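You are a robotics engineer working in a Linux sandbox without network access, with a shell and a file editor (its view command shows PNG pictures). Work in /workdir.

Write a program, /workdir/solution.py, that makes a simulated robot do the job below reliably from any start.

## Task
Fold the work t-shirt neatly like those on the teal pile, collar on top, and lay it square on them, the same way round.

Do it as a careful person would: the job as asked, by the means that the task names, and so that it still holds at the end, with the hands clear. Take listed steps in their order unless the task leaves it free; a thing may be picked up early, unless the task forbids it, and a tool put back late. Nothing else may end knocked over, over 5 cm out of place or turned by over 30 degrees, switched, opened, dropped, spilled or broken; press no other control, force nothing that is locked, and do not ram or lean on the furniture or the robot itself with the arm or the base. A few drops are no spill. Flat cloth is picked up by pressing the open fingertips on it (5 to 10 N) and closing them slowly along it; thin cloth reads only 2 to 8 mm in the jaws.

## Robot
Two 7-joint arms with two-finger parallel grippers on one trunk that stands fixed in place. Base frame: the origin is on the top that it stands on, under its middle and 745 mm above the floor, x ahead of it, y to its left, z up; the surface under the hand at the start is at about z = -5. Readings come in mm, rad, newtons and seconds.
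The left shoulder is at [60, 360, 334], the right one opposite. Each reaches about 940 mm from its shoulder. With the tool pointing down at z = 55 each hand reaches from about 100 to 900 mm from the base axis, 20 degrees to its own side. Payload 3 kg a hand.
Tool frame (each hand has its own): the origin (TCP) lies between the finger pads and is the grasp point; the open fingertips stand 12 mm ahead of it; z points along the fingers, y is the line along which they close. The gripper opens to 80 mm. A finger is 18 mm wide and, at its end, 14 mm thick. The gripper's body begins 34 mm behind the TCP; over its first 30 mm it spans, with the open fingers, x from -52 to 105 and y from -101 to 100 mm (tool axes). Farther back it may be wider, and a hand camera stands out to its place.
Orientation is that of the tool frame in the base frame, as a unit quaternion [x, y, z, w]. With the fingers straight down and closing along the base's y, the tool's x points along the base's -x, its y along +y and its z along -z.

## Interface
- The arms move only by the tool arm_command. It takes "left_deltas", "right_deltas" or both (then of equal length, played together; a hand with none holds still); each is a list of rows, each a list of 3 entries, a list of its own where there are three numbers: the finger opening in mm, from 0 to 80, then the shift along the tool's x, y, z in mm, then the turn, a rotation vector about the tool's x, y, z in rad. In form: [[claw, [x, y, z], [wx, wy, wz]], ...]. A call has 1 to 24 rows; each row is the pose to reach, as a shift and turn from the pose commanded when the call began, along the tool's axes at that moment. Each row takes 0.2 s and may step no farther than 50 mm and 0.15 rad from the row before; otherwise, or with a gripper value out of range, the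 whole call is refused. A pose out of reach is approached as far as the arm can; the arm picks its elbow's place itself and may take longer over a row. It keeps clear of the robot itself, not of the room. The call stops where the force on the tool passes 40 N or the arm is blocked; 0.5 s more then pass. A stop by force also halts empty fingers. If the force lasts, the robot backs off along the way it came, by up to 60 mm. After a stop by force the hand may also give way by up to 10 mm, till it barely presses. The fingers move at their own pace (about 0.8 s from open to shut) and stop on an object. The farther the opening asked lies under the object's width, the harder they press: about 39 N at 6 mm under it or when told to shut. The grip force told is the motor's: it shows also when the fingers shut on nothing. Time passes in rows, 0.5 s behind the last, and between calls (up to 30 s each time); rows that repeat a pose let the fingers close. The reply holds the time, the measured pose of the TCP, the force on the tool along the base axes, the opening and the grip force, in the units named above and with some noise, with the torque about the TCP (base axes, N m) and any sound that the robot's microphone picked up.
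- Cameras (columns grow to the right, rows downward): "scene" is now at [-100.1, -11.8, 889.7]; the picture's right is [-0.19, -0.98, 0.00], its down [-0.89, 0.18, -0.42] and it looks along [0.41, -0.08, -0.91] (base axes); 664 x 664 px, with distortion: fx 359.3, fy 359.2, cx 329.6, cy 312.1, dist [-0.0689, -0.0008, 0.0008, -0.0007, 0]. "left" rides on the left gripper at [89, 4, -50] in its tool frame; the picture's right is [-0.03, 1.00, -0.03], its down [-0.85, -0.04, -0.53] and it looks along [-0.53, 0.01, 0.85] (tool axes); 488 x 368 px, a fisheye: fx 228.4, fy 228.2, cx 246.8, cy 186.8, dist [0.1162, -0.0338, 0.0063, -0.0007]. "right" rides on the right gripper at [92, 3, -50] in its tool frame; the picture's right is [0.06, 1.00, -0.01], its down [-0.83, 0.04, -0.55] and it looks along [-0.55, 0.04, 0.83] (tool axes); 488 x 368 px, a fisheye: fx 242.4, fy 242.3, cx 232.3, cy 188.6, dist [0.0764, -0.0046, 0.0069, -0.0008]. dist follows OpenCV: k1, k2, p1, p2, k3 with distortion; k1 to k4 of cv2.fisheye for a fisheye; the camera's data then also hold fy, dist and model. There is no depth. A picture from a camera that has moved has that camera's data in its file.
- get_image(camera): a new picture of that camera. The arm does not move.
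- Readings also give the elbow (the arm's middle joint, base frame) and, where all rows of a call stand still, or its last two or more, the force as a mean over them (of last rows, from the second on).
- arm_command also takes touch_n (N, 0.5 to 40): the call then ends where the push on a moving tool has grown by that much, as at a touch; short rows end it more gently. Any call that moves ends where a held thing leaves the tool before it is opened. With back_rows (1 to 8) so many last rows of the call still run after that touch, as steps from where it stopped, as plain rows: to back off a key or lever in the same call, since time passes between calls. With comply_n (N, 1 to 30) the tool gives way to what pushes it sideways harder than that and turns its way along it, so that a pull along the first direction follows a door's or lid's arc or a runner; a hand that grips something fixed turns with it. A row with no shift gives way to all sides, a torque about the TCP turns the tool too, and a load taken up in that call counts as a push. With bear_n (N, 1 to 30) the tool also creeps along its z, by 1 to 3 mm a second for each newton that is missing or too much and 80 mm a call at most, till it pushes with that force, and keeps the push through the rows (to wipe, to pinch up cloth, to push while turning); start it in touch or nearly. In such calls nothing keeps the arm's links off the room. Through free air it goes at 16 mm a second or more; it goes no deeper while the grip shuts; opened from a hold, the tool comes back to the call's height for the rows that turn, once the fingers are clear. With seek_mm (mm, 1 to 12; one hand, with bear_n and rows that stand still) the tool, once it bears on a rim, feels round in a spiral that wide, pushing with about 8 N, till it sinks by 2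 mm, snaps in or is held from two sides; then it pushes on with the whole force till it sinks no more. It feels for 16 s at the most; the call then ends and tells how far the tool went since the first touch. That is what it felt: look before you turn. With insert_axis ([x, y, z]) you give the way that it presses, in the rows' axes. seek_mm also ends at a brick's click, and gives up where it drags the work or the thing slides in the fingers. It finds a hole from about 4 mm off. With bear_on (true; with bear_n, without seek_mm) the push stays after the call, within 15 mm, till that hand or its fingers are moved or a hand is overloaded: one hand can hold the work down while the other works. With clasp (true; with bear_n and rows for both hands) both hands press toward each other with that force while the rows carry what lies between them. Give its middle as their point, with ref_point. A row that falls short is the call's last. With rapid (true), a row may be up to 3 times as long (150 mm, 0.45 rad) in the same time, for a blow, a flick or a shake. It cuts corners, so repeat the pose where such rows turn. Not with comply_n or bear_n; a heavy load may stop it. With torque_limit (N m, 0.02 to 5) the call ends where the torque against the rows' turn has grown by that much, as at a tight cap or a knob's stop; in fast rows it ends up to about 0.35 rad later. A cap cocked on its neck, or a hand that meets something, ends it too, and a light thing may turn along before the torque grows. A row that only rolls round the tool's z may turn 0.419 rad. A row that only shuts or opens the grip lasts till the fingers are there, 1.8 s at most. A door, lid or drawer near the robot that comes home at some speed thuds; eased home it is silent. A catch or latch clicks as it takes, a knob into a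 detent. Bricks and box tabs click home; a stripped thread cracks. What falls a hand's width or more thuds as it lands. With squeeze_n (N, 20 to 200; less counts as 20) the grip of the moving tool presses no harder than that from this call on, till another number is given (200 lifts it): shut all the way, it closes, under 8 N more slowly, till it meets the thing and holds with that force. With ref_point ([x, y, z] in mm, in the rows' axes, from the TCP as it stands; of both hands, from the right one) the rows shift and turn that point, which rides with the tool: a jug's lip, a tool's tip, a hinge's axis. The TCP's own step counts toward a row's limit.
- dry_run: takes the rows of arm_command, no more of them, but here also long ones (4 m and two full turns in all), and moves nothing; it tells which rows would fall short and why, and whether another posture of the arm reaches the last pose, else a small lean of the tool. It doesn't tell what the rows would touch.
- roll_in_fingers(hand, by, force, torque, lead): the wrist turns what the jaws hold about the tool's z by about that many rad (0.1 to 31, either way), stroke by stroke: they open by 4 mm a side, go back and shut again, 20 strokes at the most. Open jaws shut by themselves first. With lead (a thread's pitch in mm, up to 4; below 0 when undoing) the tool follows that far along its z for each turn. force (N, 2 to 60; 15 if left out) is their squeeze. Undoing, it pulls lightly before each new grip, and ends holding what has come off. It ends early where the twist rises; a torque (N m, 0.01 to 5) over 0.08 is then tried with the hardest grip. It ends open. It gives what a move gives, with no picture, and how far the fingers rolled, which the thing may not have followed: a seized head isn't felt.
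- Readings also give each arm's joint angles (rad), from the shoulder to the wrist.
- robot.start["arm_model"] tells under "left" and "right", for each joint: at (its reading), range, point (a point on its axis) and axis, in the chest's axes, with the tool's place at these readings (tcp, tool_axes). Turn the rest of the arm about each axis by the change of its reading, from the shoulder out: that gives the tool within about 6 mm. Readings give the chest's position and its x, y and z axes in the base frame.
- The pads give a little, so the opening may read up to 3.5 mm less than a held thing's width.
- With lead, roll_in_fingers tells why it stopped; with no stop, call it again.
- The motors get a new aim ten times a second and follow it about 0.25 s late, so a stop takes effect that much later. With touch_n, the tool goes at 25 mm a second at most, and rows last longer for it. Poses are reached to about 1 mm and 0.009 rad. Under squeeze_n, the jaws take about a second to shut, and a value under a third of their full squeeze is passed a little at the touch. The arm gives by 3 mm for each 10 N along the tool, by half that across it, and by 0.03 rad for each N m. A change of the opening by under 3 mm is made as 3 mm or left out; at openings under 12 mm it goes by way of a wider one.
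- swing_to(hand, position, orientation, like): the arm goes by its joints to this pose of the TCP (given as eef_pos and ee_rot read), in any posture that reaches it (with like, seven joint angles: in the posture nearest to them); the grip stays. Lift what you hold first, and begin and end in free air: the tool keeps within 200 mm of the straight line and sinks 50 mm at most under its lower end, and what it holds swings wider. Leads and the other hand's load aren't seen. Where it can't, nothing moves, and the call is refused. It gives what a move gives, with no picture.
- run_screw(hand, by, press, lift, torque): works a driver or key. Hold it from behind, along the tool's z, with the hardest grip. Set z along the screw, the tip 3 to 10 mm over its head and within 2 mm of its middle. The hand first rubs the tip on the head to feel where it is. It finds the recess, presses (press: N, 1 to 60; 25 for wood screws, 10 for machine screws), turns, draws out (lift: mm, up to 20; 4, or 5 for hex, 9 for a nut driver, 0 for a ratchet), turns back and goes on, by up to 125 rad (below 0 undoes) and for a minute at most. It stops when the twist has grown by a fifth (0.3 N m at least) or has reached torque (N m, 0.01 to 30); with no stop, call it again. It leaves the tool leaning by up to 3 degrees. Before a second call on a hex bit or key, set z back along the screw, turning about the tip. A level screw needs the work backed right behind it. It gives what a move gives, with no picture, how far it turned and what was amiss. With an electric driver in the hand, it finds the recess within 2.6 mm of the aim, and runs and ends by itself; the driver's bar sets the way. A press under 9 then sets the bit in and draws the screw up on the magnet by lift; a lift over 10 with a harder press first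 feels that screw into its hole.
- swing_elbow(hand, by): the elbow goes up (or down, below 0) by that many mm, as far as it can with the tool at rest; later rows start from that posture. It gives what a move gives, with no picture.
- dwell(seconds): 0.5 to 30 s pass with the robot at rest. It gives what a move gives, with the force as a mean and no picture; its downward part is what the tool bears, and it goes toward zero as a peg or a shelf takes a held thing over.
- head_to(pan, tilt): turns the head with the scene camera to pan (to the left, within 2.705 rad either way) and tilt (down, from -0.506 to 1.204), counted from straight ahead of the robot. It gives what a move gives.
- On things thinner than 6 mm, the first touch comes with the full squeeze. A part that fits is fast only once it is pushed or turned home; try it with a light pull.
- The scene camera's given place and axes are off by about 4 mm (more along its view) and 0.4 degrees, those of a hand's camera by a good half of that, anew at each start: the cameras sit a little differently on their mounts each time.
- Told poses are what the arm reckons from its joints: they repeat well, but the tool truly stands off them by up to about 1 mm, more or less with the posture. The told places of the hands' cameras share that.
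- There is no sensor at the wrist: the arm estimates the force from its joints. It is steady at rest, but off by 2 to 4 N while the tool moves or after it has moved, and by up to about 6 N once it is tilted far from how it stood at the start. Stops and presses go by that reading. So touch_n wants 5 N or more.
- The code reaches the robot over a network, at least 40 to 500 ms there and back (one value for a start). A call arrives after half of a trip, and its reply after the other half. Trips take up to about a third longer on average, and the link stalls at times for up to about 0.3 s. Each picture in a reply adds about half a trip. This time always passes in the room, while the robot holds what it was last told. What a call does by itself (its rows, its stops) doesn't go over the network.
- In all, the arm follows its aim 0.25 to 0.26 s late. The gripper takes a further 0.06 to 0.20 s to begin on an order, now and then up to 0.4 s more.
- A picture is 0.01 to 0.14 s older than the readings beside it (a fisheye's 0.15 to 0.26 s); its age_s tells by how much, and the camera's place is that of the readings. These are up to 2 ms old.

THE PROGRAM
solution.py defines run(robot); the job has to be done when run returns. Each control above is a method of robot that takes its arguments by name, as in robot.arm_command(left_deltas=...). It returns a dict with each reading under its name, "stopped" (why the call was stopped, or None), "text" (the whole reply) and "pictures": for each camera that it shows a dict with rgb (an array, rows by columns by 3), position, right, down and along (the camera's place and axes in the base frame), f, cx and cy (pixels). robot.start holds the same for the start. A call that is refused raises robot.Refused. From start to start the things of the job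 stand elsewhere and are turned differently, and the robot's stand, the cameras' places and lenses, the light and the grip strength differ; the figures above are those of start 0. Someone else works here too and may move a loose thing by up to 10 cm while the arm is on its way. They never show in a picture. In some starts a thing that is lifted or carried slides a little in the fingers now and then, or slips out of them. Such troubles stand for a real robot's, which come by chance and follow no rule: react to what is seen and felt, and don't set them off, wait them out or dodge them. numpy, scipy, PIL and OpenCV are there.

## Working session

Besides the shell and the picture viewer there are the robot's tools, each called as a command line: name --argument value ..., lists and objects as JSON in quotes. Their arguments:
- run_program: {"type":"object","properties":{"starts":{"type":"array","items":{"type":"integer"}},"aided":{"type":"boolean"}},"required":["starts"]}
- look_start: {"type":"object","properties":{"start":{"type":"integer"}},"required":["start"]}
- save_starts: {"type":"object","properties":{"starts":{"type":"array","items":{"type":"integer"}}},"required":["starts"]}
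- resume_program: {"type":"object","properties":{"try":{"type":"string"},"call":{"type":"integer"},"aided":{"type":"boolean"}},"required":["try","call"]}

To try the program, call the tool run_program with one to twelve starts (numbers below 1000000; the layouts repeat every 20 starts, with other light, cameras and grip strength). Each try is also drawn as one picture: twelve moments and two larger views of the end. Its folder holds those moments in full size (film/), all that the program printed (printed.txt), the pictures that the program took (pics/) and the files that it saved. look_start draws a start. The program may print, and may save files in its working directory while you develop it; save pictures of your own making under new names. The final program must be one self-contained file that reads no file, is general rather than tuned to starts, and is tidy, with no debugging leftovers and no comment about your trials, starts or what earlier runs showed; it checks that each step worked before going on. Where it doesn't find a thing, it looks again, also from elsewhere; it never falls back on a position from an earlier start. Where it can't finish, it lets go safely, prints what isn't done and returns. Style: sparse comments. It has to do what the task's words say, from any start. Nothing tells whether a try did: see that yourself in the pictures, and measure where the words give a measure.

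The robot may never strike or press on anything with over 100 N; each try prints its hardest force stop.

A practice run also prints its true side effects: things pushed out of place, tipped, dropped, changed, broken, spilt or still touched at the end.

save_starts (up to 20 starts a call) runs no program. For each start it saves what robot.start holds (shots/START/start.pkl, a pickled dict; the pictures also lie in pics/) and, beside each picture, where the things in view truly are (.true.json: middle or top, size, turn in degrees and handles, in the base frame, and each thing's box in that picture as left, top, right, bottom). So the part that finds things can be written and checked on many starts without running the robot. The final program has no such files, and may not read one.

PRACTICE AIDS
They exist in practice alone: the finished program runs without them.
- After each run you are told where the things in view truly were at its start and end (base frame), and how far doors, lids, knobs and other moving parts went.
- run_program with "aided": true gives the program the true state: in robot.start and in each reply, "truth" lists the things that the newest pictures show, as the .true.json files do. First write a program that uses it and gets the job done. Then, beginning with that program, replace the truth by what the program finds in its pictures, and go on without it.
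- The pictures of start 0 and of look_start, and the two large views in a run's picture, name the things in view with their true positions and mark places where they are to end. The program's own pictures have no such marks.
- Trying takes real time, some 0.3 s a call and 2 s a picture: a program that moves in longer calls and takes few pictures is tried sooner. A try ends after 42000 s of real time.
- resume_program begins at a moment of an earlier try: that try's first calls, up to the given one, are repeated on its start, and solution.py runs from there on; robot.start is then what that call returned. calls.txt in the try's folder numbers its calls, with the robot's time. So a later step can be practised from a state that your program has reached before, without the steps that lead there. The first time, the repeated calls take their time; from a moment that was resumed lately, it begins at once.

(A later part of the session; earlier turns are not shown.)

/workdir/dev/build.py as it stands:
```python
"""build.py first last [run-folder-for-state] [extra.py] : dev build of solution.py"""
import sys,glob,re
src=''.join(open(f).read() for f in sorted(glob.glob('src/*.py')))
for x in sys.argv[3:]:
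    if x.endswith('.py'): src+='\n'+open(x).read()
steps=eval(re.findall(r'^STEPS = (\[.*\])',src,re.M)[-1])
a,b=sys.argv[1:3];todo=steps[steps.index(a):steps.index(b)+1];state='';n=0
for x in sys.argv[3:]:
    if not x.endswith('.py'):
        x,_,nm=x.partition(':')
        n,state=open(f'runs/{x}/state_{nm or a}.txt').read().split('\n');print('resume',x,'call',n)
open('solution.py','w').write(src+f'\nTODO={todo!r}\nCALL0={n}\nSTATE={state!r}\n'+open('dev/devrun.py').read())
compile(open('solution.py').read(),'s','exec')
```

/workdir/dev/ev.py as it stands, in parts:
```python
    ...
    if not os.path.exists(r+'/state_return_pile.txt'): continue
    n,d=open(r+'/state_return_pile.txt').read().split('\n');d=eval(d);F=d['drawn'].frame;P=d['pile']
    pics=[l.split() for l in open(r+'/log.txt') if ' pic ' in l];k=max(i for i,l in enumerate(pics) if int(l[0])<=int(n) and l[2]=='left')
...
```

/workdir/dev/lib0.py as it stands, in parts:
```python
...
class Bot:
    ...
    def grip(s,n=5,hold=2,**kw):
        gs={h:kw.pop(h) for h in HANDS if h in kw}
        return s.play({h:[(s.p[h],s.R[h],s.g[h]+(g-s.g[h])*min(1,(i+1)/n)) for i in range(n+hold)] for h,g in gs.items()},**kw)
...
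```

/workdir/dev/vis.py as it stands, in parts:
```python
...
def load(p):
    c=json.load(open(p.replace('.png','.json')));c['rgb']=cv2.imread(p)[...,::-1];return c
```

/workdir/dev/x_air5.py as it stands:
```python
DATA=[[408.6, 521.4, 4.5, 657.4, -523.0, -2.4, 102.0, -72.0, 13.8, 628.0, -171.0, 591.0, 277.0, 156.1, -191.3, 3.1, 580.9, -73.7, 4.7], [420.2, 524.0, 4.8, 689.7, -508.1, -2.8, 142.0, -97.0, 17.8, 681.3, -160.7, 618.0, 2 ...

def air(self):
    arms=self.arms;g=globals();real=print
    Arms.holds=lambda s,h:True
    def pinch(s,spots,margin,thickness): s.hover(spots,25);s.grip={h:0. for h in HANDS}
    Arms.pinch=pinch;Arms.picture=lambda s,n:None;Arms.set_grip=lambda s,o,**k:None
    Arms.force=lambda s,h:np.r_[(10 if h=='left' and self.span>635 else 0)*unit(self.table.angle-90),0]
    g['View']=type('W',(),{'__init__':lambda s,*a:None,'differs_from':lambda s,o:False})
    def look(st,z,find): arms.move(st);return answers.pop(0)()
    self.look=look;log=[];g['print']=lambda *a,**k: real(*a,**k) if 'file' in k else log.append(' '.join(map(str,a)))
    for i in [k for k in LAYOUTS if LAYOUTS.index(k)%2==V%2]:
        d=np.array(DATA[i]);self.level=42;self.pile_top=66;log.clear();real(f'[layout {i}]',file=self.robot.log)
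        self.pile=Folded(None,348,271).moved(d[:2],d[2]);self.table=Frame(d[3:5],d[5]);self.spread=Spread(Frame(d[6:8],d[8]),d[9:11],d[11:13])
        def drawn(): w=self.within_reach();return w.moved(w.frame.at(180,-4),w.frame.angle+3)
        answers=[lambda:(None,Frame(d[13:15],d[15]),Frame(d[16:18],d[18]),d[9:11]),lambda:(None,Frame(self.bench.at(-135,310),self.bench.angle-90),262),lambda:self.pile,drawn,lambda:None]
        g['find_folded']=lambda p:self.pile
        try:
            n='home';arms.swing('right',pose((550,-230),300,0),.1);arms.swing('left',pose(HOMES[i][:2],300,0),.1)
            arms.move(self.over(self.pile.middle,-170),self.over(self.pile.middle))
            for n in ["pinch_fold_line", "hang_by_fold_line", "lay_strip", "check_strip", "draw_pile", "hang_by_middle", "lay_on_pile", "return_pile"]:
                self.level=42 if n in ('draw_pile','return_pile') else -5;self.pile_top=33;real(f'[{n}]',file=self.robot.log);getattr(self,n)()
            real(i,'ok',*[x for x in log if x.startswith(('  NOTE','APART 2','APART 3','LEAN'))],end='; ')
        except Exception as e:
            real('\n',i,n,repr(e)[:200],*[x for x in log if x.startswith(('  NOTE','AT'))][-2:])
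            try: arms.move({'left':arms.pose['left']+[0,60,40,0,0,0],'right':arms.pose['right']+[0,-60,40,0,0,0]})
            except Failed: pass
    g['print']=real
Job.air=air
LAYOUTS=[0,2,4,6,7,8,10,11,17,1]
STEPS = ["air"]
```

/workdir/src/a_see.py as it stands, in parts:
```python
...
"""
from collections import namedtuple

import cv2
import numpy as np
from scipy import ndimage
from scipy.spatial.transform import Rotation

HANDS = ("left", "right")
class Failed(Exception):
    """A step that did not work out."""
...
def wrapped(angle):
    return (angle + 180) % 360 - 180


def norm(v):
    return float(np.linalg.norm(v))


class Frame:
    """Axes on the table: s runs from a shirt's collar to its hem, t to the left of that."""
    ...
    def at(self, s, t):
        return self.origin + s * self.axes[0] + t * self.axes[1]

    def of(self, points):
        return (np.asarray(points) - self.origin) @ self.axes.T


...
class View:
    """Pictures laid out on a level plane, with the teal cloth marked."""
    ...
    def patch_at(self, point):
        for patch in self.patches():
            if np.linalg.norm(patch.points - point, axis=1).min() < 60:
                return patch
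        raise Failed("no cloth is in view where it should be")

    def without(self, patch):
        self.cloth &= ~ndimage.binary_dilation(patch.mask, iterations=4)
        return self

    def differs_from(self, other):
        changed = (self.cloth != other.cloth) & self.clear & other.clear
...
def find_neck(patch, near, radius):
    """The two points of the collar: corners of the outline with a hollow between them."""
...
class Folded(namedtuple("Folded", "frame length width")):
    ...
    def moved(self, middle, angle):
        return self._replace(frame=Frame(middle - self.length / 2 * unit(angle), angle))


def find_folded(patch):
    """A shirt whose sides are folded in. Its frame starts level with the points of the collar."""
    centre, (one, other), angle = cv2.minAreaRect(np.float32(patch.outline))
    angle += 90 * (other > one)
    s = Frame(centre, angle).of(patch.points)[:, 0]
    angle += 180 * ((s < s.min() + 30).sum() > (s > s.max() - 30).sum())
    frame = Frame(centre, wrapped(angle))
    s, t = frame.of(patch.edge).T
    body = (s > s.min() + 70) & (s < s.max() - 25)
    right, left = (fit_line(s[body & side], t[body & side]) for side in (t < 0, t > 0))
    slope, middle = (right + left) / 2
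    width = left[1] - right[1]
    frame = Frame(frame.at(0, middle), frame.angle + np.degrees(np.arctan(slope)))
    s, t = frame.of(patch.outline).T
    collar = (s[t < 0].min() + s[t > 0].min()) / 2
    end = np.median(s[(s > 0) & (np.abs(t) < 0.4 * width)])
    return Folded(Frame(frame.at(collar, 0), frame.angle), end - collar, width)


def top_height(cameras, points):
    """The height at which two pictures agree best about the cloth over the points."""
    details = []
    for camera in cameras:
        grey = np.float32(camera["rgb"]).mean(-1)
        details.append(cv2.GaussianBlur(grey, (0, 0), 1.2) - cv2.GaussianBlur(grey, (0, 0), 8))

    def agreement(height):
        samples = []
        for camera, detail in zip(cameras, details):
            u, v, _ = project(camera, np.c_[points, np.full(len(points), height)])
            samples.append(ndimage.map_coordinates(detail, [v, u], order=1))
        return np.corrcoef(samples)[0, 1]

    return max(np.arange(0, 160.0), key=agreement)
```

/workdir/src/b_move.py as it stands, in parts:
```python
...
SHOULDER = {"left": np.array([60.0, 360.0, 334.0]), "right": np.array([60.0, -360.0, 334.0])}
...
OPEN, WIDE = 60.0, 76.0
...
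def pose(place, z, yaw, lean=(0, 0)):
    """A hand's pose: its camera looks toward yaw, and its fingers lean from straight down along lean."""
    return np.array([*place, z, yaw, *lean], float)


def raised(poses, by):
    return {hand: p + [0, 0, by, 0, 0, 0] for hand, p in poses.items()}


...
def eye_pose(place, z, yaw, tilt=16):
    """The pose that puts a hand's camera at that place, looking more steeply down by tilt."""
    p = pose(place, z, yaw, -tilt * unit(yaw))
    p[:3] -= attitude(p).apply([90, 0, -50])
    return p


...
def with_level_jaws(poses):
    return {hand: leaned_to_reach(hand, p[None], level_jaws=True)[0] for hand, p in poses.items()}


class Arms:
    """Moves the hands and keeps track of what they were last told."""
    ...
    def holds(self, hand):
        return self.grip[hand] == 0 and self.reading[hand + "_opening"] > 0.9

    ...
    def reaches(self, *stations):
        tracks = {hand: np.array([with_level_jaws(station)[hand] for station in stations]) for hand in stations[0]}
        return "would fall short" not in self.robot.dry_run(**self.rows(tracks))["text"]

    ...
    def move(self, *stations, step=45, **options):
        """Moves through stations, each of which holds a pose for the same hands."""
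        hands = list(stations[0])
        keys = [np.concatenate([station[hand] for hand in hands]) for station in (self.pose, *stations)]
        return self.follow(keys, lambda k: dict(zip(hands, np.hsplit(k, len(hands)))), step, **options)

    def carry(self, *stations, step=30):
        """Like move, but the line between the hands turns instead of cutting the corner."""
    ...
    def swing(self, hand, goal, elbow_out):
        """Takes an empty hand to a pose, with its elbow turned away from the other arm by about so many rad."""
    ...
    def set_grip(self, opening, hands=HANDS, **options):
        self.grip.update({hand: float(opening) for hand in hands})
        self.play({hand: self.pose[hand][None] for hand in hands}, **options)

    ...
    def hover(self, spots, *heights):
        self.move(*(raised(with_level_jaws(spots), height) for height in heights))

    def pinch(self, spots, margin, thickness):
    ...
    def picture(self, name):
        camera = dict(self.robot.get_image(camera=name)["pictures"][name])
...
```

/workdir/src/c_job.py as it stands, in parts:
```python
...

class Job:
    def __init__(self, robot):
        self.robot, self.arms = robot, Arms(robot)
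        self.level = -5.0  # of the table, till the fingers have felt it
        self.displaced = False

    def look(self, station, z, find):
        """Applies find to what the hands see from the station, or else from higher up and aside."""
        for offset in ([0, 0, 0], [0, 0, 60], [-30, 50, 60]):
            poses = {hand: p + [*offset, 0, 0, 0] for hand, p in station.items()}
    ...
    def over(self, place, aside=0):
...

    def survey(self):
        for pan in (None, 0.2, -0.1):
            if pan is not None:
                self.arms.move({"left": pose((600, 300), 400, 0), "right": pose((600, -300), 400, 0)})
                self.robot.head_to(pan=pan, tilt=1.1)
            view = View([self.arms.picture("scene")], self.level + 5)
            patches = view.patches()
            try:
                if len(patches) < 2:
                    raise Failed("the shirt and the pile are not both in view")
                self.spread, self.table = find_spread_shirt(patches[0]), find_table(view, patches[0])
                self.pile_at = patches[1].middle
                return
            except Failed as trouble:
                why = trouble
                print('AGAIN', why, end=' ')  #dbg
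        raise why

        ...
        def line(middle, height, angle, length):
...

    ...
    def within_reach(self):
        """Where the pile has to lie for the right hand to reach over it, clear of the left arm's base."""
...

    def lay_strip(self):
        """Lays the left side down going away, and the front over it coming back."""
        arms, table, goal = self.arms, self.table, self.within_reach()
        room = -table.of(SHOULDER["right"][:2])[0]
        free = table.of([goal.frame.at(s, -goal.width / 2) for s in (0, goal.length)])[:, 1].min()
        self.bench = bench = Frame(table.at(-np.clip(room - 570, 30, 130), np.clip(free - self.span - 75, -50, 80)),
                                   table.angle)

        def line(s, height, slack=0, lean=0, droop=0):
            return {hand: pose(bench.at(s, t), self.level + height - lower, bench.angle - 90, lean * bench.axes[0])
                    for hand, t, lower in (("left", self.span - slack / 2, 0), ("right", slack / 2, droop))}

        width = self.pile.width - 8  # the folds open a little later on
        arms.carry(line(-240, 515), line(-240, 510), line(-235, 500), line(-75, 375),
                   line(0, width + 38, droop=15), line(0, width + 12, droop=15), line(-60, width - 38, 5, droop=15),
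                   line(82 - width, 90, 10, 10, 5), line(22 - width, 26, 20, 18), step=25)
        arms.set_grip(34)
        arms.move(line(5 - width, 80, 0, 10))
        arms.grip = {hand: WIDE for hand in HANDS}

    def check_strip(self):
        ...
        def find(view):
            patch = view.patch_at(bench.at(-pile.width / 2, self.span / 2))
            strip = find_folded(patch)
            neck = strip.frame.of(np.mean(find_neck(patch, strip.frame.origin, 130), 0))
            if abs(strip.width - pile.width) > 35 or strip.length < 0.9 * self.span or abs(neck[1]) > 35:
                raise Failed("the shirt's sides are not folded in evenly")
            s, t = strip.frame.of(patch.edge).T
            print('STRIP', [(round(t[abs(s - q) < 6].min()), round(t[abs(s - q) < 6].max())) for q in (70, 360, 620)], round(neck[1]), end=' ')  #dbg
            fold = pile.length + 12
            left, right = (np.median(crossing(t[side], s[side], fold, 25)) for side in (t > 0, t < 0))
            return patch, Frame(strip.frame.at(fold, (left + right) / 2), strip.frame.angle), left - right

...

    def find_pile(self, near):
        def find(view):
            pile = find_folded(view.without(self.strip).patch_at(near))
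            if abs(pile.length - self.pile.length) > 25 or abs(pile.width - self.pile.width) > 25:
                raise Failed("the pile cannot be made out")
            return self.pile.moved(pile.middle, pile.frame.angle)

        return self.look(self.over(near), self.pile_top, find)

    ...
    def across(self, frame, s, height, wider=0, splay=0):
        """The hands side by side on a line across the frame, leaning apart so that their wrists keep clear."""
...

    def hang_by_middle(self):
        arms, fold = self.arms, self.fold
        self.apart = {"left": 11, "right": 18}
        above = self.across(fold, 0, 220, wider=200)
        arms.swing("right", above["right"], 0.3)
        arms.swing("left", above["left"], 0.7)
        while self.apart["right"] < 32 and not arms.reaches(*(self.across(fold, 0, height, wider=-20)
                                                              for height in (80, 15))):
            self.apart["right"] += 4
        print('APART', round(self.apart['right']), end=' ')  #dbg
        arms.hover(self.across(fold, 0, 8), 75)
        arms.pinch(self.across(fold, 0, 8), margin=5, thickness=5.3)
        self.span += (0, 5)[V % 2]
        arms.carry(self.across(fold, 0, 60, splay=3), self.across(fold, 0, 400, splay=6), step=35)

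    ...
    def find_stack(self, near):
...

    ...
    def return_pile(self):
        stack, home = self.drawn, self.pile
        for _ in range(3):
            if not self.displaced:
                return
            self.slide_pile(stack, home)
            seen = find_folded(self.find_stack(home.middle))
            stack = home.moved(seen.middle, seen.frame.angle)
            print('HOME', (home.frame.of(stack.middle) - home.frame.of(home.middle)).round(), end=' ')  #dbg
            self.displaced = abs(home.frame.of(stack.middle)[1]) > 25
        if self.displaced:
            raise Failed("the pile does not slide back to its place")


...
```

```bash
cd /workdir && cat > /tmp/a.py <<'E'
import sys,glob,os;sys.path[:0]=['dev']
exec(''.join(open(f).read() for f in sorted(glob.glob('src/*.py'))))
for r in sorted(glob.glob('runs/031_*')):
    f=r+'/state_hang_by_middle.txt'
    if not os.path.exists(f): continue
    d=eval(open(f).read().split('\n')[1]);j=Job.__new__(Job);j.__dict__.update(d);j.apart={'left':11,'right':18}
    s=with_level_jaws(j.across(j.fold,0,8));print(r[-2:],j.bench.of(j.fold.origin).round(),round(j.fold.angle+90-j.bench.angle,1),j.table.of(j.bench.origin).round(),round(j.span),s['left'][:2].round(),round(s['left'][4:]@j.fold.axes[1],1))
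E
python /tmp/a.py; python - <<'E'
import pickle
M=pickle.load(open('/workdir/shots/0/start.pkl','rb'))['arm_model'];print(M['right']['range'])
E
```

```text
21 [-124.  311.] 0.8 [-61.  77.] 152 [ 591. -128.] -11.0
24 [-128.  310.] -0.1 [-30.  80.] 147 [ 589. -172.] -9.0
26 [-131.  315.] 0.1 [-30.  51.] 157 [ 616. -196.] 3.5
27 [-125.  309.] -0.0 [-104.   79.] 139 [ 558. -141.] -11.0
29 [-130.  310.] -1.0 [-85.  66.] 161 [ 566. -105.] -11.0
30 [-127.  307.] -0.1 [-108.   80.] 151 [ 559. -162.] -11.0
33 [-120.  311.] 0.4 [-45.  80.] 150 [ 572. -101.] -11.0
36 [-128.  313.] -0.3 [-54.  80.] 146 [ 591. -136.] -11.0
37 [-123.  317.] 0.7 [-122.   49.] 152 [ 549. -113.] -11.0
38 [-120.  317.] -0.2 [-114.   17.] 141 [ 558. -143.] -11.0
40 [-126.  320.] 0.1 [-41.  68.] 152 [ 590. -126.] -11.0
[[-2.86234, 2.86234], [-1.72788, 1.72788], [-2.86234, 2.86234], [0.10472, 3.03687], [-2.86234, 2.86234], [-0.57596, 3.12414], [-3.64774, 2.07694]]
```

```bash
cd /workdir && python - <<'E'
s=open('src/a_see.py').read()
s=s.replace('''def find_folded(patch):
    """A shirt whose sides are folded in. Its frame starts level with the points of the collar."""
''','''def find_folded(patch, about_angle=None):
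    """A shirt whose sides are folded in. Its frame starts level with the points of the collar."""
''')
s=s.replace('''    s = Frame(centre, angle).of(patch.points)[:, 0]
    angle += 180 * ((s < s.min() + 30).sum() > (s > s.max() - 30).sum())
''','''    if about_angle is None:
        s = Frame(centre, angle).of(patch.points)[:, 0]
        angle += 180 * ((s < s.min() + 30).sum() > (s > s.max() - 30).sum())
    else:
        angle += 180 * (abs(wrapped(angle - about_angle)) > 90)
''')
open('src/a_see.py','w').write(s)
s=open('src/c_job.py').read()
s=s.replace("strip = find_folded(patch)","strip = find_folded(patch, bench.angle - 90)")
s=s.replace("find_folded(view.without(self.strip).patch_at(near))","find_folded(view.without(self.strip).patch_at(near), self.pile.frame.angle)")
s=s.replace("find_folded(self.find_stack(home.middle))","find_folded(self.find_stack(home.middle), home.frame.angle)")
s=s.replace('''        self.apart = {"left": 11, "right": 18}
        above''','''        self.apart = {"left": 11, "right": 18}
        lost = 11 + with_level_jaws(self.across(fold, 0, 8))["left"][4:] @ fold.axes[1]
        self.apart["right"] += np.clip(0.7 * lost, 0, 12)
        above''')
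s=s.replace('''        while self.apart["right"] < 32 and not arms.reaches(*(self.across(fold, 0, height, wider=-20)
                                                              for height in (80, 15))):
            self.apart["right"] += 4
''','''        while self.apart["right"] < 30 and not arms.reaches(*(self.across(fold, 0, height, wider=-20)
                                                              for height in (80, 15))):
            self.apart["right"] += 4
''')
open('src/c_job.py','w').write(s)
s=open('src/b_move.py').read()
s=s.replace("for height in heights))\n","for height in heights), step=30)\n")
open('src/b_move.py','w').write(s)
E
python - <<'E'
s=open('/workdir/dev/x_air5.py').read()
data=s.split('\n')[0]
open('/workdir/dev/x_air6.py','w').write(data+'''
def air(self):
    arms=self.arms;g=globals();real=print;rng=np.random.default_rng(int(sum(self.robot.start['left_eef_pos'])*10))
    Arms.holds=lambda s,h:True
    def pinch(s,spots,margin,thickness): s.hover(spots,30);s.grip={h:0. for h in HANDS}
    Arms.pinch=pinch;Arms.picture=lambda s,n:None;Arms.set_grip=lambda s,o,**k:None
    log=[];g['print']=lambda *a,**k: real(*a,**k) if 'file' in k else log.append(' '.join(map(str,a)))
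    for i in rng.choice([2,2,3,4,4,5,5,6,6,8,11,12,16,15,19,14,10,17,9],10):
        d=np.array(DATA[i]);self.level=-5;self.pile_top=30;log.clear();real(f'[layout {i}]',file=self.robot.log)
        self.pile=Folded(None,348,271).moved(d[:2]+rng.normal(0,6,2),d[2]+rng.normal(0,1));table=self.table=Frame(d[3:5]+rng.normal(0,6,2),d[5])
        goal=w=self.within_reach();self.drawn=w.moved(w.frame.at(180,rng.normal(2,8)),w.frame.angle+3)
        room = -table.of(SHOULDER["right"][:2])[0]
        free = table.of([goal.frame.at(s, -goal.width / 2) for s in (0, goal.length)])[:, 1].min()
        bench = Frame(table.at(-np.clip(room - 570, 30, 130), np.clip(free - 635 - 75, -50, 80)),table.angle)
        self.fold=Frame(bench.at(rng.normal(-124,6),rng.normal(312,6)),bench.angle-90+rng.normal(0,1));self.span=rng.uniform(136,162)
        try:
            n='home';arms.swing('right',eye_pose(bench.at(-170, 110), self.level + 420, bench.angle),.1);arms.move(self.over(self.drawn.middle))
            for n in ["hang_by_middle", "lay_on_pile"]:
                real(f'[{n}]',file=self.robot.log);getattr(self,n)()
            real(i,'ok',*[x[-50:] for x in log if x.startswith(('  NOTE','APART 2','APART 3'))],end='; ')
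        except Exception as e:
            real('\\n',i,n,round(self.span),repr(e)[:150],*[x for x in log if x.startswith(('  NOTE','AT','APART'))][-3:])
            try: arms.move({'left':arms.pose['left']+[0,60,40,0,0,0],'right':arms.pose['right']+[0,-60,40,0,0,0]})
            except Failed: pass
    g['print']=real
Job.air=air
STEPS = ["air"]
''')
E
python dev/build.py air air dev/x_air6.py
```

```text
(no output)
```

run_program --starts '[0,4,10,16,17,18]' --aided true

```text
start 0: the program ran to its end; ended at 350 s after 112 calls; force stops 0; side effects: none; picture: runs/032_start0/film.png
truly, at the start (base frame, mm): work t-shirt middle [350.0, -5.0, 6.0], its own corners (two of the hem, then the upper outer ends) [[630.0, -169.0, -3.0], [593.0, 292.0, 9.0], [189.0, 290.0, 9.0], [269.0, -375.0, 2.0]], the middle of its top edge [124.0, -59.0, -3.0], 72% lying open
truly, at the end (base frame, mm): work t-shirt middle [350.0, -5.0, 6.0], its own corners (two of the hem, then the upper outer ends) [[630.0, -169.0, -3.0], [593.0, 292.0, 9.0], [190.0, 289.0, 10.0], [269.0, -374.0, 2.0]], the middle of its top edge [124.0, -59.0, -3.0], 72% lying open; folded work t-shirt middle [416.0, 540.0, 25.0], turned 96.0 degrees
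17 ok; 4 ok; 11 ok; 4 ok; 19 ok; 2 ok; 19 ok; 8 ok APART 22; 3 ok APART 24; 19 ok; [(45, 0.72)] END 111 349.7 wall 272

start 4: the program ran to its end; ended at 315 s after 113 calls; force stops 0; side effects: none; picture: runs/032_start4/film.png
truly, at the start (base frame, mm): work t-shirt middle [389.0, -60.0, 1.0], its own corners (two of the hem, then the upper outer ends) [[634.0, -272.0, -8.0], [683.0, 188.0, 4.0], [286.0, 260.0, 4.0], [241.0, -408.0, -2.0]], the middle of its top edge [156.0, -71.0, -8.0], 72% lying open
truly, at the end (base frame, mm): work t-shirt middle [389.0, -60.0, 1.0], its own corners (two of the hem, then the upper outer ends) [[634.0, -272.0, -8.0], [684.0, 187.0, 4.0], [286.0, 260.0, 5.0], [242.0, -407.0, -2.0]], the middle of its top edge [156.0, -71.0, -8.0], 72% lying open; folded work t-shirt middle [458.0, 510.0, 20.0], turned 86.0 degrees
15 ok; 2 ok; 19 ok; 9 ok; 4 ok; 19 ok; 14 ok; 2 ok; 15 ok; 12 ok; [(41, 0.72)] END 112 314.4 wall 247

start 10: the program ran to its end; ended at 336 s after 114 calls; force stops 0; side effects: none; picture: runs/032_start10/film.png
truly, at the start (base frame, mm): work t-shirt middle [402.0, -90.0, 4.0], its own corners (two of the hem, then the upper outer ends) [[706.0, -203.0, -5.0], [591.0, 245.0, 7.0], [194.0, 175.0, 7.0], [384.0, -468.0, 0.0]], the middle of its top edge [188.0, -181.0, -5.0], 72% lying open; folded work t-shirt middle [399.0, 467.0, 23.0], turned 104.0 degrees
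truly, at the end (base frame, mm): work t-shirt middle [402.0, -89.0, 3.0], its own corners (two of the hem, then the upper outer ends) [[706.0, -203.0, -5.0], [592.0, 245.0, 7.0], [194.0, 174.0, 7.0], [385.0, -467.0, 0.0]], the middle of its top edge [188.0, -181.0, -5.0], 72% lying open; folded work t-shirt middle [399.0, 467.0, 23.0], turned 104.0 degrees; folded work t-shirt middle [394.0, 466.0, 3.0], turned 101.0 degrees
2 ok; 12 ok APART 21; 3 ok APART 32; 19 ok; 11 ok; 12 ok APART 20; 2 ok; 5 ok APART 32; 6 ok APART 25; 14 ok; [(37, 0.72)] END 113 335.6 wall 274

start 16: the program ran to its end; ended at 358 s after 112 calls; force stops 0; side effects: none; picture: runs/032_start16/film.png
truly, at the start (base frame, mm): work t-shirt middle [436.0, -51.0, 3.0], its own corners (two of the hem, then the upper outer ends) [[698.0, -242.0, -6.0], [708.0, 220.0, 6.0], [306.0, 259.0, 6.0], [318.0, -411.0, -1.0]], the middle of its top edge [206.0, -82.0, -6.0], 72% lying open
truly, at the end (base frame, mm): work t-shirt middle [436.0, -51.0, 1.0], its own corners (two of the hem, then the upper outer ends) [[698.0, -242.0, -6.0], [708.0, 219.0, 6.0], [306.0, 259.0, 5.0], [318.0, -411.0, -3.0]], the middle of its top edge [204.0, -81.0, -6.0], 72% lying open
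5 ok APART 31; 4 ok; 2 ok; 3 ok APART 22; 9 ok; 12 ok APART 22; 17 ok; 17 ok; 11 ok; 3 ok APART 23; [(36, 0.72)] END 111 357.6 wall 276

start 17: the program ran to its end; ended at 329 s after 113 calls; force stops 0; side effects: none; picture: runs/032_start17/film.png
truly, at the start (base frame, mm): work t-shirt middle [352.0, -32.0, 6.0], its own corners (two of the hem, then the upper outer ends) [[658.0, -139.0, -3.0], [534.0, 307.0, 9.0], [137.0, 228.0, 9.0], [343.0, -410.0, 2.0]], the middle of its top edge [140.0, -128.0, -3.0], 72% lying open
truly, at the end (base frame, mm): work t-shirt middle [352.0, -32.0, 6.0], its own corners (two of the hem, then the upper outer ends) [[657.0, -138.0, -3.0], [534.0, 307.0, 9.0], [138.0, 227.0, 9.0], [343.0, -410.0, 2.0]], the middle of its top edge [139.0, -128.0, -3.0], 72% lying open
9 ok; 2 ok; 4 ok APART 22; 11 ok; 17 ok; 2 ok; 14 ok; 4 ok; 5 ok APART 24; 3 ok APART 24; [(43, 0.72)] END 112 329.3 wall 278

start 18: the program ran to its end; ended at 320 s after 112 calls; force stops 0; side effects: none; picture: runs/032_start18/film.png
truly, at the start (base frame, mm): work t-shirt middle [379.0, -8.0, 9.0], its own corners (two of the hem, then the upper outer ends) [[671.0, -148.0, 1.0], [596.0, 308.0, 12.0], [194.0, 273.0, 13.0], [328.0, -383.0, 5.0]], the middle of its top edge [157.0, -81.0, 1.0], 72% lying open
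truly, at the end (base frame, mm): work t-shirt middle [379.0, -8.0, 9.0], its own corners (two of the hem, then the upper outer ends) [[671.0, -147.0, 1.0], [596.0, 308.0, 12.0], [194.0, 273.0, 13.0], [332.0, -381.0, 5.0]], the middle of its top edge [157.0, -81.0, 1.0], 72% lying open; folded work t-shirt middle [338.0, 534.0, 28.0], turned 106.0 degrees
6 ok APART 23; 2 ok; 10 ok; 3 ok APART 23; 10 ok; 14 ok; 10 ok; 5 ok APART 32; 3 ok APART 22; 11 ok; [(45, 0.72)] END 111 319.6 wall 253
```

```bash
cd /workdir && grep -h 'dry .*short' runs/032_*/log.txt | cut -c1-170
```

```text
28 dry left hand would fall short: row 2 (row 2: the arm would meet the other arm; short by 39.0 mm and 0.035 rad; another posture of the arm reaches the las
84 dry left hand would fall short: row 2 (row 2: the arm would meet the other arm; short by 54.0 mm and 0.035 rad; another posture of the arm reaches the las
5 dry left hand would fall short: row 2 (row 2: the arm would meet the other arm; short by 30.0 mm and 0.017 rad; another posture of the arm reaches the las
83 dry left hand would fall short: row 2 (row 2: the arm would meet the other arm; short by 41.0 mm and 0.017 rad; another posture of the arm reaches the las
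```

```bash
cd /workdir && python - <<'E'
s=open('src/c_job.py').read()
old=s[s.index('    def lay_strip(self):'):s.index('        def line(s, height, slack')]
new='''    def choose_bench(self):
        """The far right corner of the strip to be laid: in reach of both hands and clear of the pile."""
        table, goal = self.table, self.within_reach()
        free = table.of([goal.frame.at(s, -goal.width / 2) for s in (0, goal.length)])[:, 1].min()
        t = np.clip(free - self.span - 75, -50, 80)
        left, right = (table.of(SHOULDER[hand][:2]) for hand in HANDS)
        s = left[0] + 50 + np.sqrt(max(750 ** 2 - (left[1] - t - self.span / 2) ** 2, 0))
        return Frame(table.at(np.clip(np.clip(s, right[0] + 515, right[0] + 570), -130, -30), t), table.angle)

    def lay_strip(self):
        """Lays the left side down going away, and the front over it coming back."""
        self.bench = bench = self.choose_bench()
        arms = self.arms

'''
s=s.replace(old,new)
s=s.replace("np.clip(0.7 * lost, 0, 12)","np.clip(0.7 * lost, 0, 8)").replace('self.apart["right"] < 30 and','self.apart["right"] < 25 and').replace('self.apart["right"] += 4','self.apart["right"] += 3')
open('src/c_job.py','w').write(s)
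s=open('dev/x_air6.py').read()
a=s.index('        room =');b=s.index('        self.fold=')
open('dev/x_air6.py','w').write(s[:a]+'        self.span=635;bench=self.choose_bench()\n'+s[b:])
E
cat > /tmp/a.py <<'E'
import sys,glob,os;sys.path[:0]=['dev']
exec(''.join(open(f).read() for f in sorted(glob.glob('src/*.py'))))
exec(open('dev/x_air6.py').read().split('\n')[0])
for i,d in enumerate(np.array(DATA)):
    j=Job.__new__(Job);j.level=-5;j.pile=Folded(None,348,271).moved(d[:2],d[2]);j.table=Frame(d[3:5],d[5]);j.span=635;b=j.choose_bench()
    j.apart={'left':11,'right':18};j.fold=Frame(b.at(-125,312),b.angle-90);j.span=150;s=with_level_jaws(j.across(j.fold,0,8))
    print(i,j.table.of(b.origin).round(),b.of(SHOULDER['right'][:2]).round(),[round(s[h][4:]@j.fold.axes[1],1) for h in HANDS],round(norm(j.within_reach().middle-j.pile.middle)))
E
python /tmp/a.py | sed 's/np.float64//g'
```

```text
0 [-34.  80.] [-570.   58.] [(-11.0), (18.0)] 90
1 [-66.  67.] [-570.   50.] [(-11.0), (18.0)] 100
2 [-30.  80.] [-512.   24.] [(-11.0), (18.0)] 30
3 [-55.  39.] [-552.   82.] [(-8.5), (18.0)] 105
4 [-30.  80.] [-547.   31.] [(-9.0), (18.0)] 75
5 [-75.  31.] [-542.   50.] [(-8.0), (18.0)] 130
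6 [-56.  72.] [-543.   25.] [(-8.0), (18.0)] 60
7 [-106.   80.] [-570.  122.] [(-11.0), (18.0)] 90
8 [-39.  35.] [-549.   69.] [(-8.5), (18.0)] 110
9 [-91.  64.] [-570.   67.] [(-11.0), (18.0)] 65
10 [-102.   80.] [-570.  147.] [(-11.0), (18.0)] 65
11 [-30.  38.] [-522.   35.] [(-11.0), (18.0)] 100
12 [-38.  38.] [-568.   58.] [(-8.0), (18.0)] 120
13 [-58.  80.] [-570.   59.] [(-11.0), (18.0)] 80
14 [-111.   29.] [-570.  106.] [(-11.0), (18.0)] 155
15 [-130.   68.] [-603.  141.] [(-11.0), (18.0)] 95
16 [-48.  80.] [-570.   35.] [(-11.0), (18.0)] 75
17 [-130.   47.] [-574.  147.] [(-11.0), (18.0)] 100
18 [-119.   25.] [-570.  152.] [(-11.0), (18.0)] 135
19 [-113.  -50.] [-570.  142.] [(-11.0), (18.0)] 210
```

```bash
cd /workdir && ls runs/031_start24/film; python - <<'E'
import cv2,glob,numpy as np
ims=[]
for s in (24,29,36):
    im=cv2.imread(f'/workdir/runs/031_start{s}/film.png');print(im.shape)
E
```

```text
00_0s.png
01_6s.png
02_12s.png
03_23s.png
04_42s.png
05_57s.png
06_67s.png
07_80s.png
08_92s.png
09_107s.png
10_117s.png
11_129s.png
(1000, 1280, 3)
(1000, 1280, 3)
(1000, 1280, 3)
```

View /workdir/runs/031_start29/film.png

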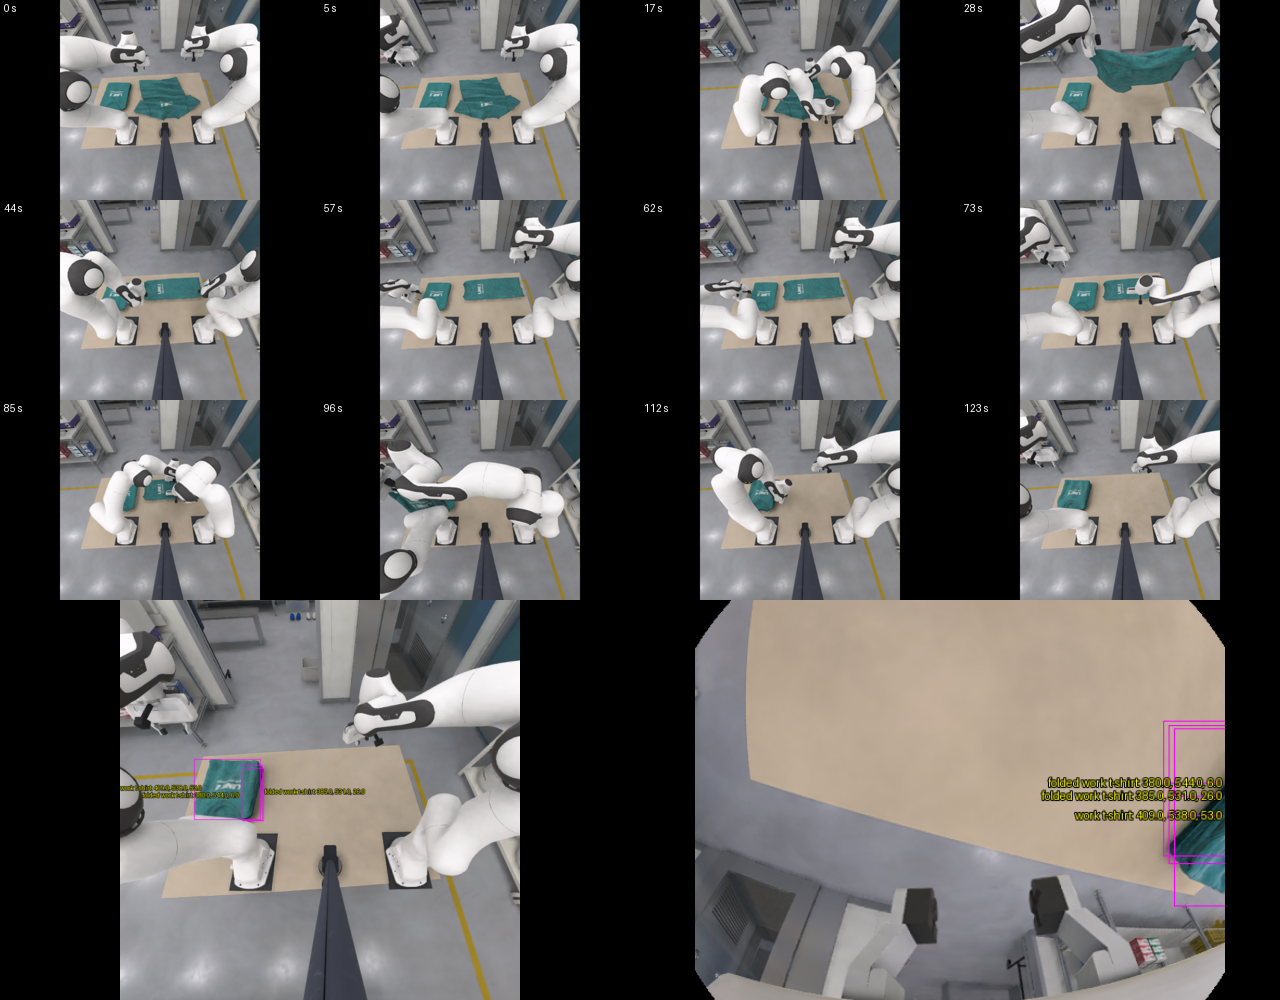

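```bash
cd /workdir && cp src/c_job.py dev/old_job_031.py && python - <<'E'
s=open('src/a_see.py').read()
s=s.replace('from scipy import ndimage\n','from scipy import ndimage, optimize\n')
s=s.replace('''    def without(self, patch):
        self.cloth &= ~ndimage.binary_dilation(patch.mask, iterations=4)
        return self
''','''    def without(self, patch):
        if patch is not None:
            self.cloth &= ~ndimage.binary_dilation(patch.mask, iterations=4)
        return self
''')
s=s.replace('''def top_height(''','''def find_by_far_end(view, pile):
    """Finds a pile of known size near its last place while its collar end is hidden."""
    edge = view.patch_at(pile.frame.at(0.7 * pile.length, 0)).edge
    s, t = pile.frame.of(edge).T
    edge = edge[(s > pile.length / 2) & (np.abs(t) < pile.width)]
    if len(edge) < 150:
        raise Failed("the pile is not in view under the hanging shirt")

    def changed(by):
        return pile.moved(pile.middle + by[:2], pile.frame.angle + by[2])

    def misses(by):
        s, t = changed(by).frame.of(edge).T
        return np.maximum(s - pile.length, np.abs(t) - pile.width / 2)

    return changed(optimize.least_squares(misses, np.zeros(3), loss="soft_l1").x)


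def top_height(''')
open('src/a_see.py','w').write(s)

s=open('src/c_job.py').read()
s=s.replace("        self.displaced = False\n","        self.home = None  # the pile's own place, once it is to be drawn closer\n")
s=s.replace("width = self.pile.width - 8 ","width = self.pile.width - 13 ")
s=s.replace("abs(strip.width - pile.width) > 35","abs(strip.width - pile.width) > 40")
a=s.index('    def find_pile(self, near):')
s=s[:a]+'''    def find_pile(self):
        """Looks for the pile where it is expected."""
        pile = self.pile

        def find(view):
            seen = find_folded(view.without(self.strip).patch_at(pile.middle), pile.frame.angle)
            if abs(seen.length - pile.length) > 45 or abs(seen.width - pile.width) > 45:
                raise Failed("the pile cannot be made out")
            return pile.moved(seen.middle, seen.frame.angle)

        self.pile = self.look(self.over(pile.middle), self.pile_top, find)

    def push_pile(self, goal):
        """Pushes the lowest shirt by its side with both fingertips, which also steer it."""
        arms, pile = self.arms, self.pile
        side = np.sign(pile.frame.of(goal.middle)[1])

        def station(frame, gap, height=0):
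            return {"left": pose(frame.at(pile.length / 2, -side * (pile.width / 2 + 20 + gap)),
                                 self.level + 20.5 + height, frame.angle - side * 90, 27 * side * frame.axes[1])}

        arms.grip["left"] = WIDE
        arms.move(station(pile.frame, 35, 170), station(pile.frame, 35, 80))
        if not arms.move(station(pile.frame, 35, 4), station(pile.frame, 20), step=15, touch_n=15):
            arms.move(station(pile.frame, 0), station(goal.frame, -2), step=15, touch_n=20)
            self.pile = goal
        clear = {"left": arms.pose["left"] + np.r_[-side * 30 * goal.frame.axes[1], 8, 0, 0, 0]}
        arms.move(clear, raised(clear, 160))

    def slide_pile(self, goal):
        for pushes_left in range(3, -1, -1):
            print('OFF', (goal.frame.of(self.pile.middle) - goal.frame.of(goal.middle)).round(), end=' ')  #dbg
            if abs(goal.frame.of(self.pile.middle)[1]) < 22:
                return
            if pushes_left:
                self.push_pile(goal)
                self.find_pile()
        raise Failed("the pile does not slide as it is pushed")

    def draw_pile(self):
        self.find_pile()
        self.home = self.pile
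        self.slide_pile(self.within_reach())

    def across(self, frame, s, height, wider=0, splay=0):
        """The hands side by side on a line across the frame, leaning apart so that their wrists keep clear."""
        return {hand: pose(frame.at(s, side * (self.span + wider) / 2), self.level + height, frame.angle - side * 90,
                           side * (splay * frame.axes[0] - self.apart[hand] * frame.axes[1]))
                for hand, side in zip(HANDS, (1, -1))}

    def hang_by_middle(self):
        arms, fold = self.arms, self.fold
        self.apart = {"left": 11, "right": 18}
        lost_to_reach = 11 + with_level_jaws(self.across(fold, 0, 8))["left"][4:] @ fold.axes[1]
        self.apart["right"] += np.clip(0.7 * lost_to_reach, 0, 8)
        above = self.across(fold, 0, 220, wider=200)
        arms.swing("right", above["right"], 0.3)
        arms.swing("left", above["left"], 0.7)
        while self.apart["right"] < 25 and not arms.reaches(*(self.across(fold, 0, height, wider=-20)
                                                              for height in (80, 15))):
            self.apart["right"] += 3
        print('APART', round(self.apart['right']), end=' ')  #dbg
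        arms.hover(self.across(fold, 0, 8), 75)
        arms.pinch(self.across(fold, 0, 8), margin=5, thickness=5.3)
        arms.carry(self.across(fold, 0, 60, splay=3), self.across(fold, 0, 400, splay=6), step=35)
        self.strip = None

    def lay_on_pile(self):
        """Sets the hanging ends down at the pile's collar and draws the fold to its far edge."""
        arms, length = self.arms, self.pile.length

        def station(s, height):
            return self.across(self.pile.frame, s, self.pile_top - self.level + height)

        arms.carry(station(60, length + 75), station(0, length + 50), step=35)
        try:  #dbg
            seen = find_by_far_end(View([arms.picture("left")], self.pile_top), self.pile)
            print('SEEN', (self.pile.frame.of(seen.middle) - self.pile.frame.of(self.pile.middle)).round(), round(seen.frame.angle - self.pile.frame.angle, 1), end=' ')  #dbg
        except Failed as e: print(e)  #dbg
        arms.carry(station(-14, length + 33), station(13, length - 7), station(length - 131, 145),
                   station(length - 38, 75), step=25)
        arms.set_grip(40)
        arms.move({"left": arms.pose["left"] + [0, 0, 80, 0, 0, 0],
                   "right": arms.pose["right"] + [-10, -30, 70, 0, 0, 0]},
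                  {**self.over(self.pile.middle), "right": pose((500, -150), 280, 30)})
        self.pile_top += 15

    def check_packet(self):
        pile = self.pile

        def find(view):
            patch = view.patch_at(pile.middle)
            neck = pile.frame.of(np.mean(find_neck(patch, pile.frame.origin, 130), 0))
            s, t = pile.frame.of(patch.outline).T
            return max(-s.min(), s.max() - pile.length, np.abs(t).max() - pile.width / 2, abs(neck[1]))

        off = self.look(self.over(pile.middle), self.pile_top, find)
        print('BEYOND', round(off), end=' ')  #dbg
        if off > 30:
            raise Failed(f"it lies {off:.0f} mm off the pile's edges")

    def return_pile(self):
        if self.home is not None:
            self.slide_pile(self.home)

    def let_go(self):
        """Lowers whatever the hands hold, opens them and lifts them clear."""
        arms = self.arms
        holding = [hand for hand in HANDS if arms.holds(hand)]
        if holding:
            drop = min(arms.pose[hand][2] for hand in HANDS) - self.pile_top - 70
            with suppress(Failed):
                arms.move(raised(arms.pose, -max(drop, 0)), touch_n=10)
        arms.set_grip(OPEN)
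        arms.move({hand: p + [0, 0, np.clip(self.level + 160 - p[2], 0, None), 0, 0, 0]
                   for hand, p in arms.pose.items()})
        arms.move(PARKED)


def run(robot):
    job = Job(robot)

    def attempt(what, *steps):
        try:
            for step in steps:
                step()
        except (Failed, robot.Refused) as trouble:
            print(f"Not done: {what}: {trouble}")
            with suppress(Failed, robot.Refused):
                job.let_go()
            return False
        return True

    if attempt("folding the shirt and laying it on the pile", job.survey, job.measure_pile, job.pinch_fold_line,
               job.hang_by_fold_line, job.lay_strip, job.check_strip):
        attempt("folding the shirt in half and laying it square on the pile", job.draw_pile, job.hang_by_middle,
                job.lay_on_pile, job.check_packet)
        attempt("sliding the pile back to its place", job.return_pile)


STEPS = ["survey", "measure_pile", "pinch_fold_line", "hang_by_fold_line", "lay_strip", "check_strip", "draw_pile", "hang_by_middle", "lay_on_pile", "check_packet", "return_pile", "side_views"]  #dbg
'''
s=s.replace('''class Job:
''','''PARKED = {"left": pose((600, 300), 400, 0), "right": pose((600, -300), 400, 0)}


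class Job:
''')
s=s.replace('''self.arms.move({"left": pose((600, 300), 400, 0), "right": pose((600, -300), 400, 0)})''','self.arms.move(PARKED)')
s=s.replace("'V', V, ","")
open('src/c_job.py','w').write(s)
s=open('src/a_see.py').read()
s=s.replace('from collections import namedtuple\n','from collections import namedtuple\nfrom contextlib import suppress\n')
open('src/a_see.py','w').write(s)
open('dev/x_side.py','w').write('''
def side_views(self):
    f=self.pile.frame
    self.arms.move({'left':pose(f.at(180,-250),self.level+300,f.angle+90)},{'left':pose(f.at(180,-210),self.level+120,f.angle+90,10*f.axes[1])})
    self.arms.picture('left')
    self.arms.move(raised({'left':self.arms.pose['left']},150),self.over(self.pile.middle))
Job.side_views=side_views
''')
s=open('dev/ev.py').read().replace("F=d['drawn'].frame","F=d.get('drawn',d['pile']).frame");open('dev/ev.py','w').write(s)
E
python dev/build.py survey side_views dev/x_side.py
```

```text
(no output)
```

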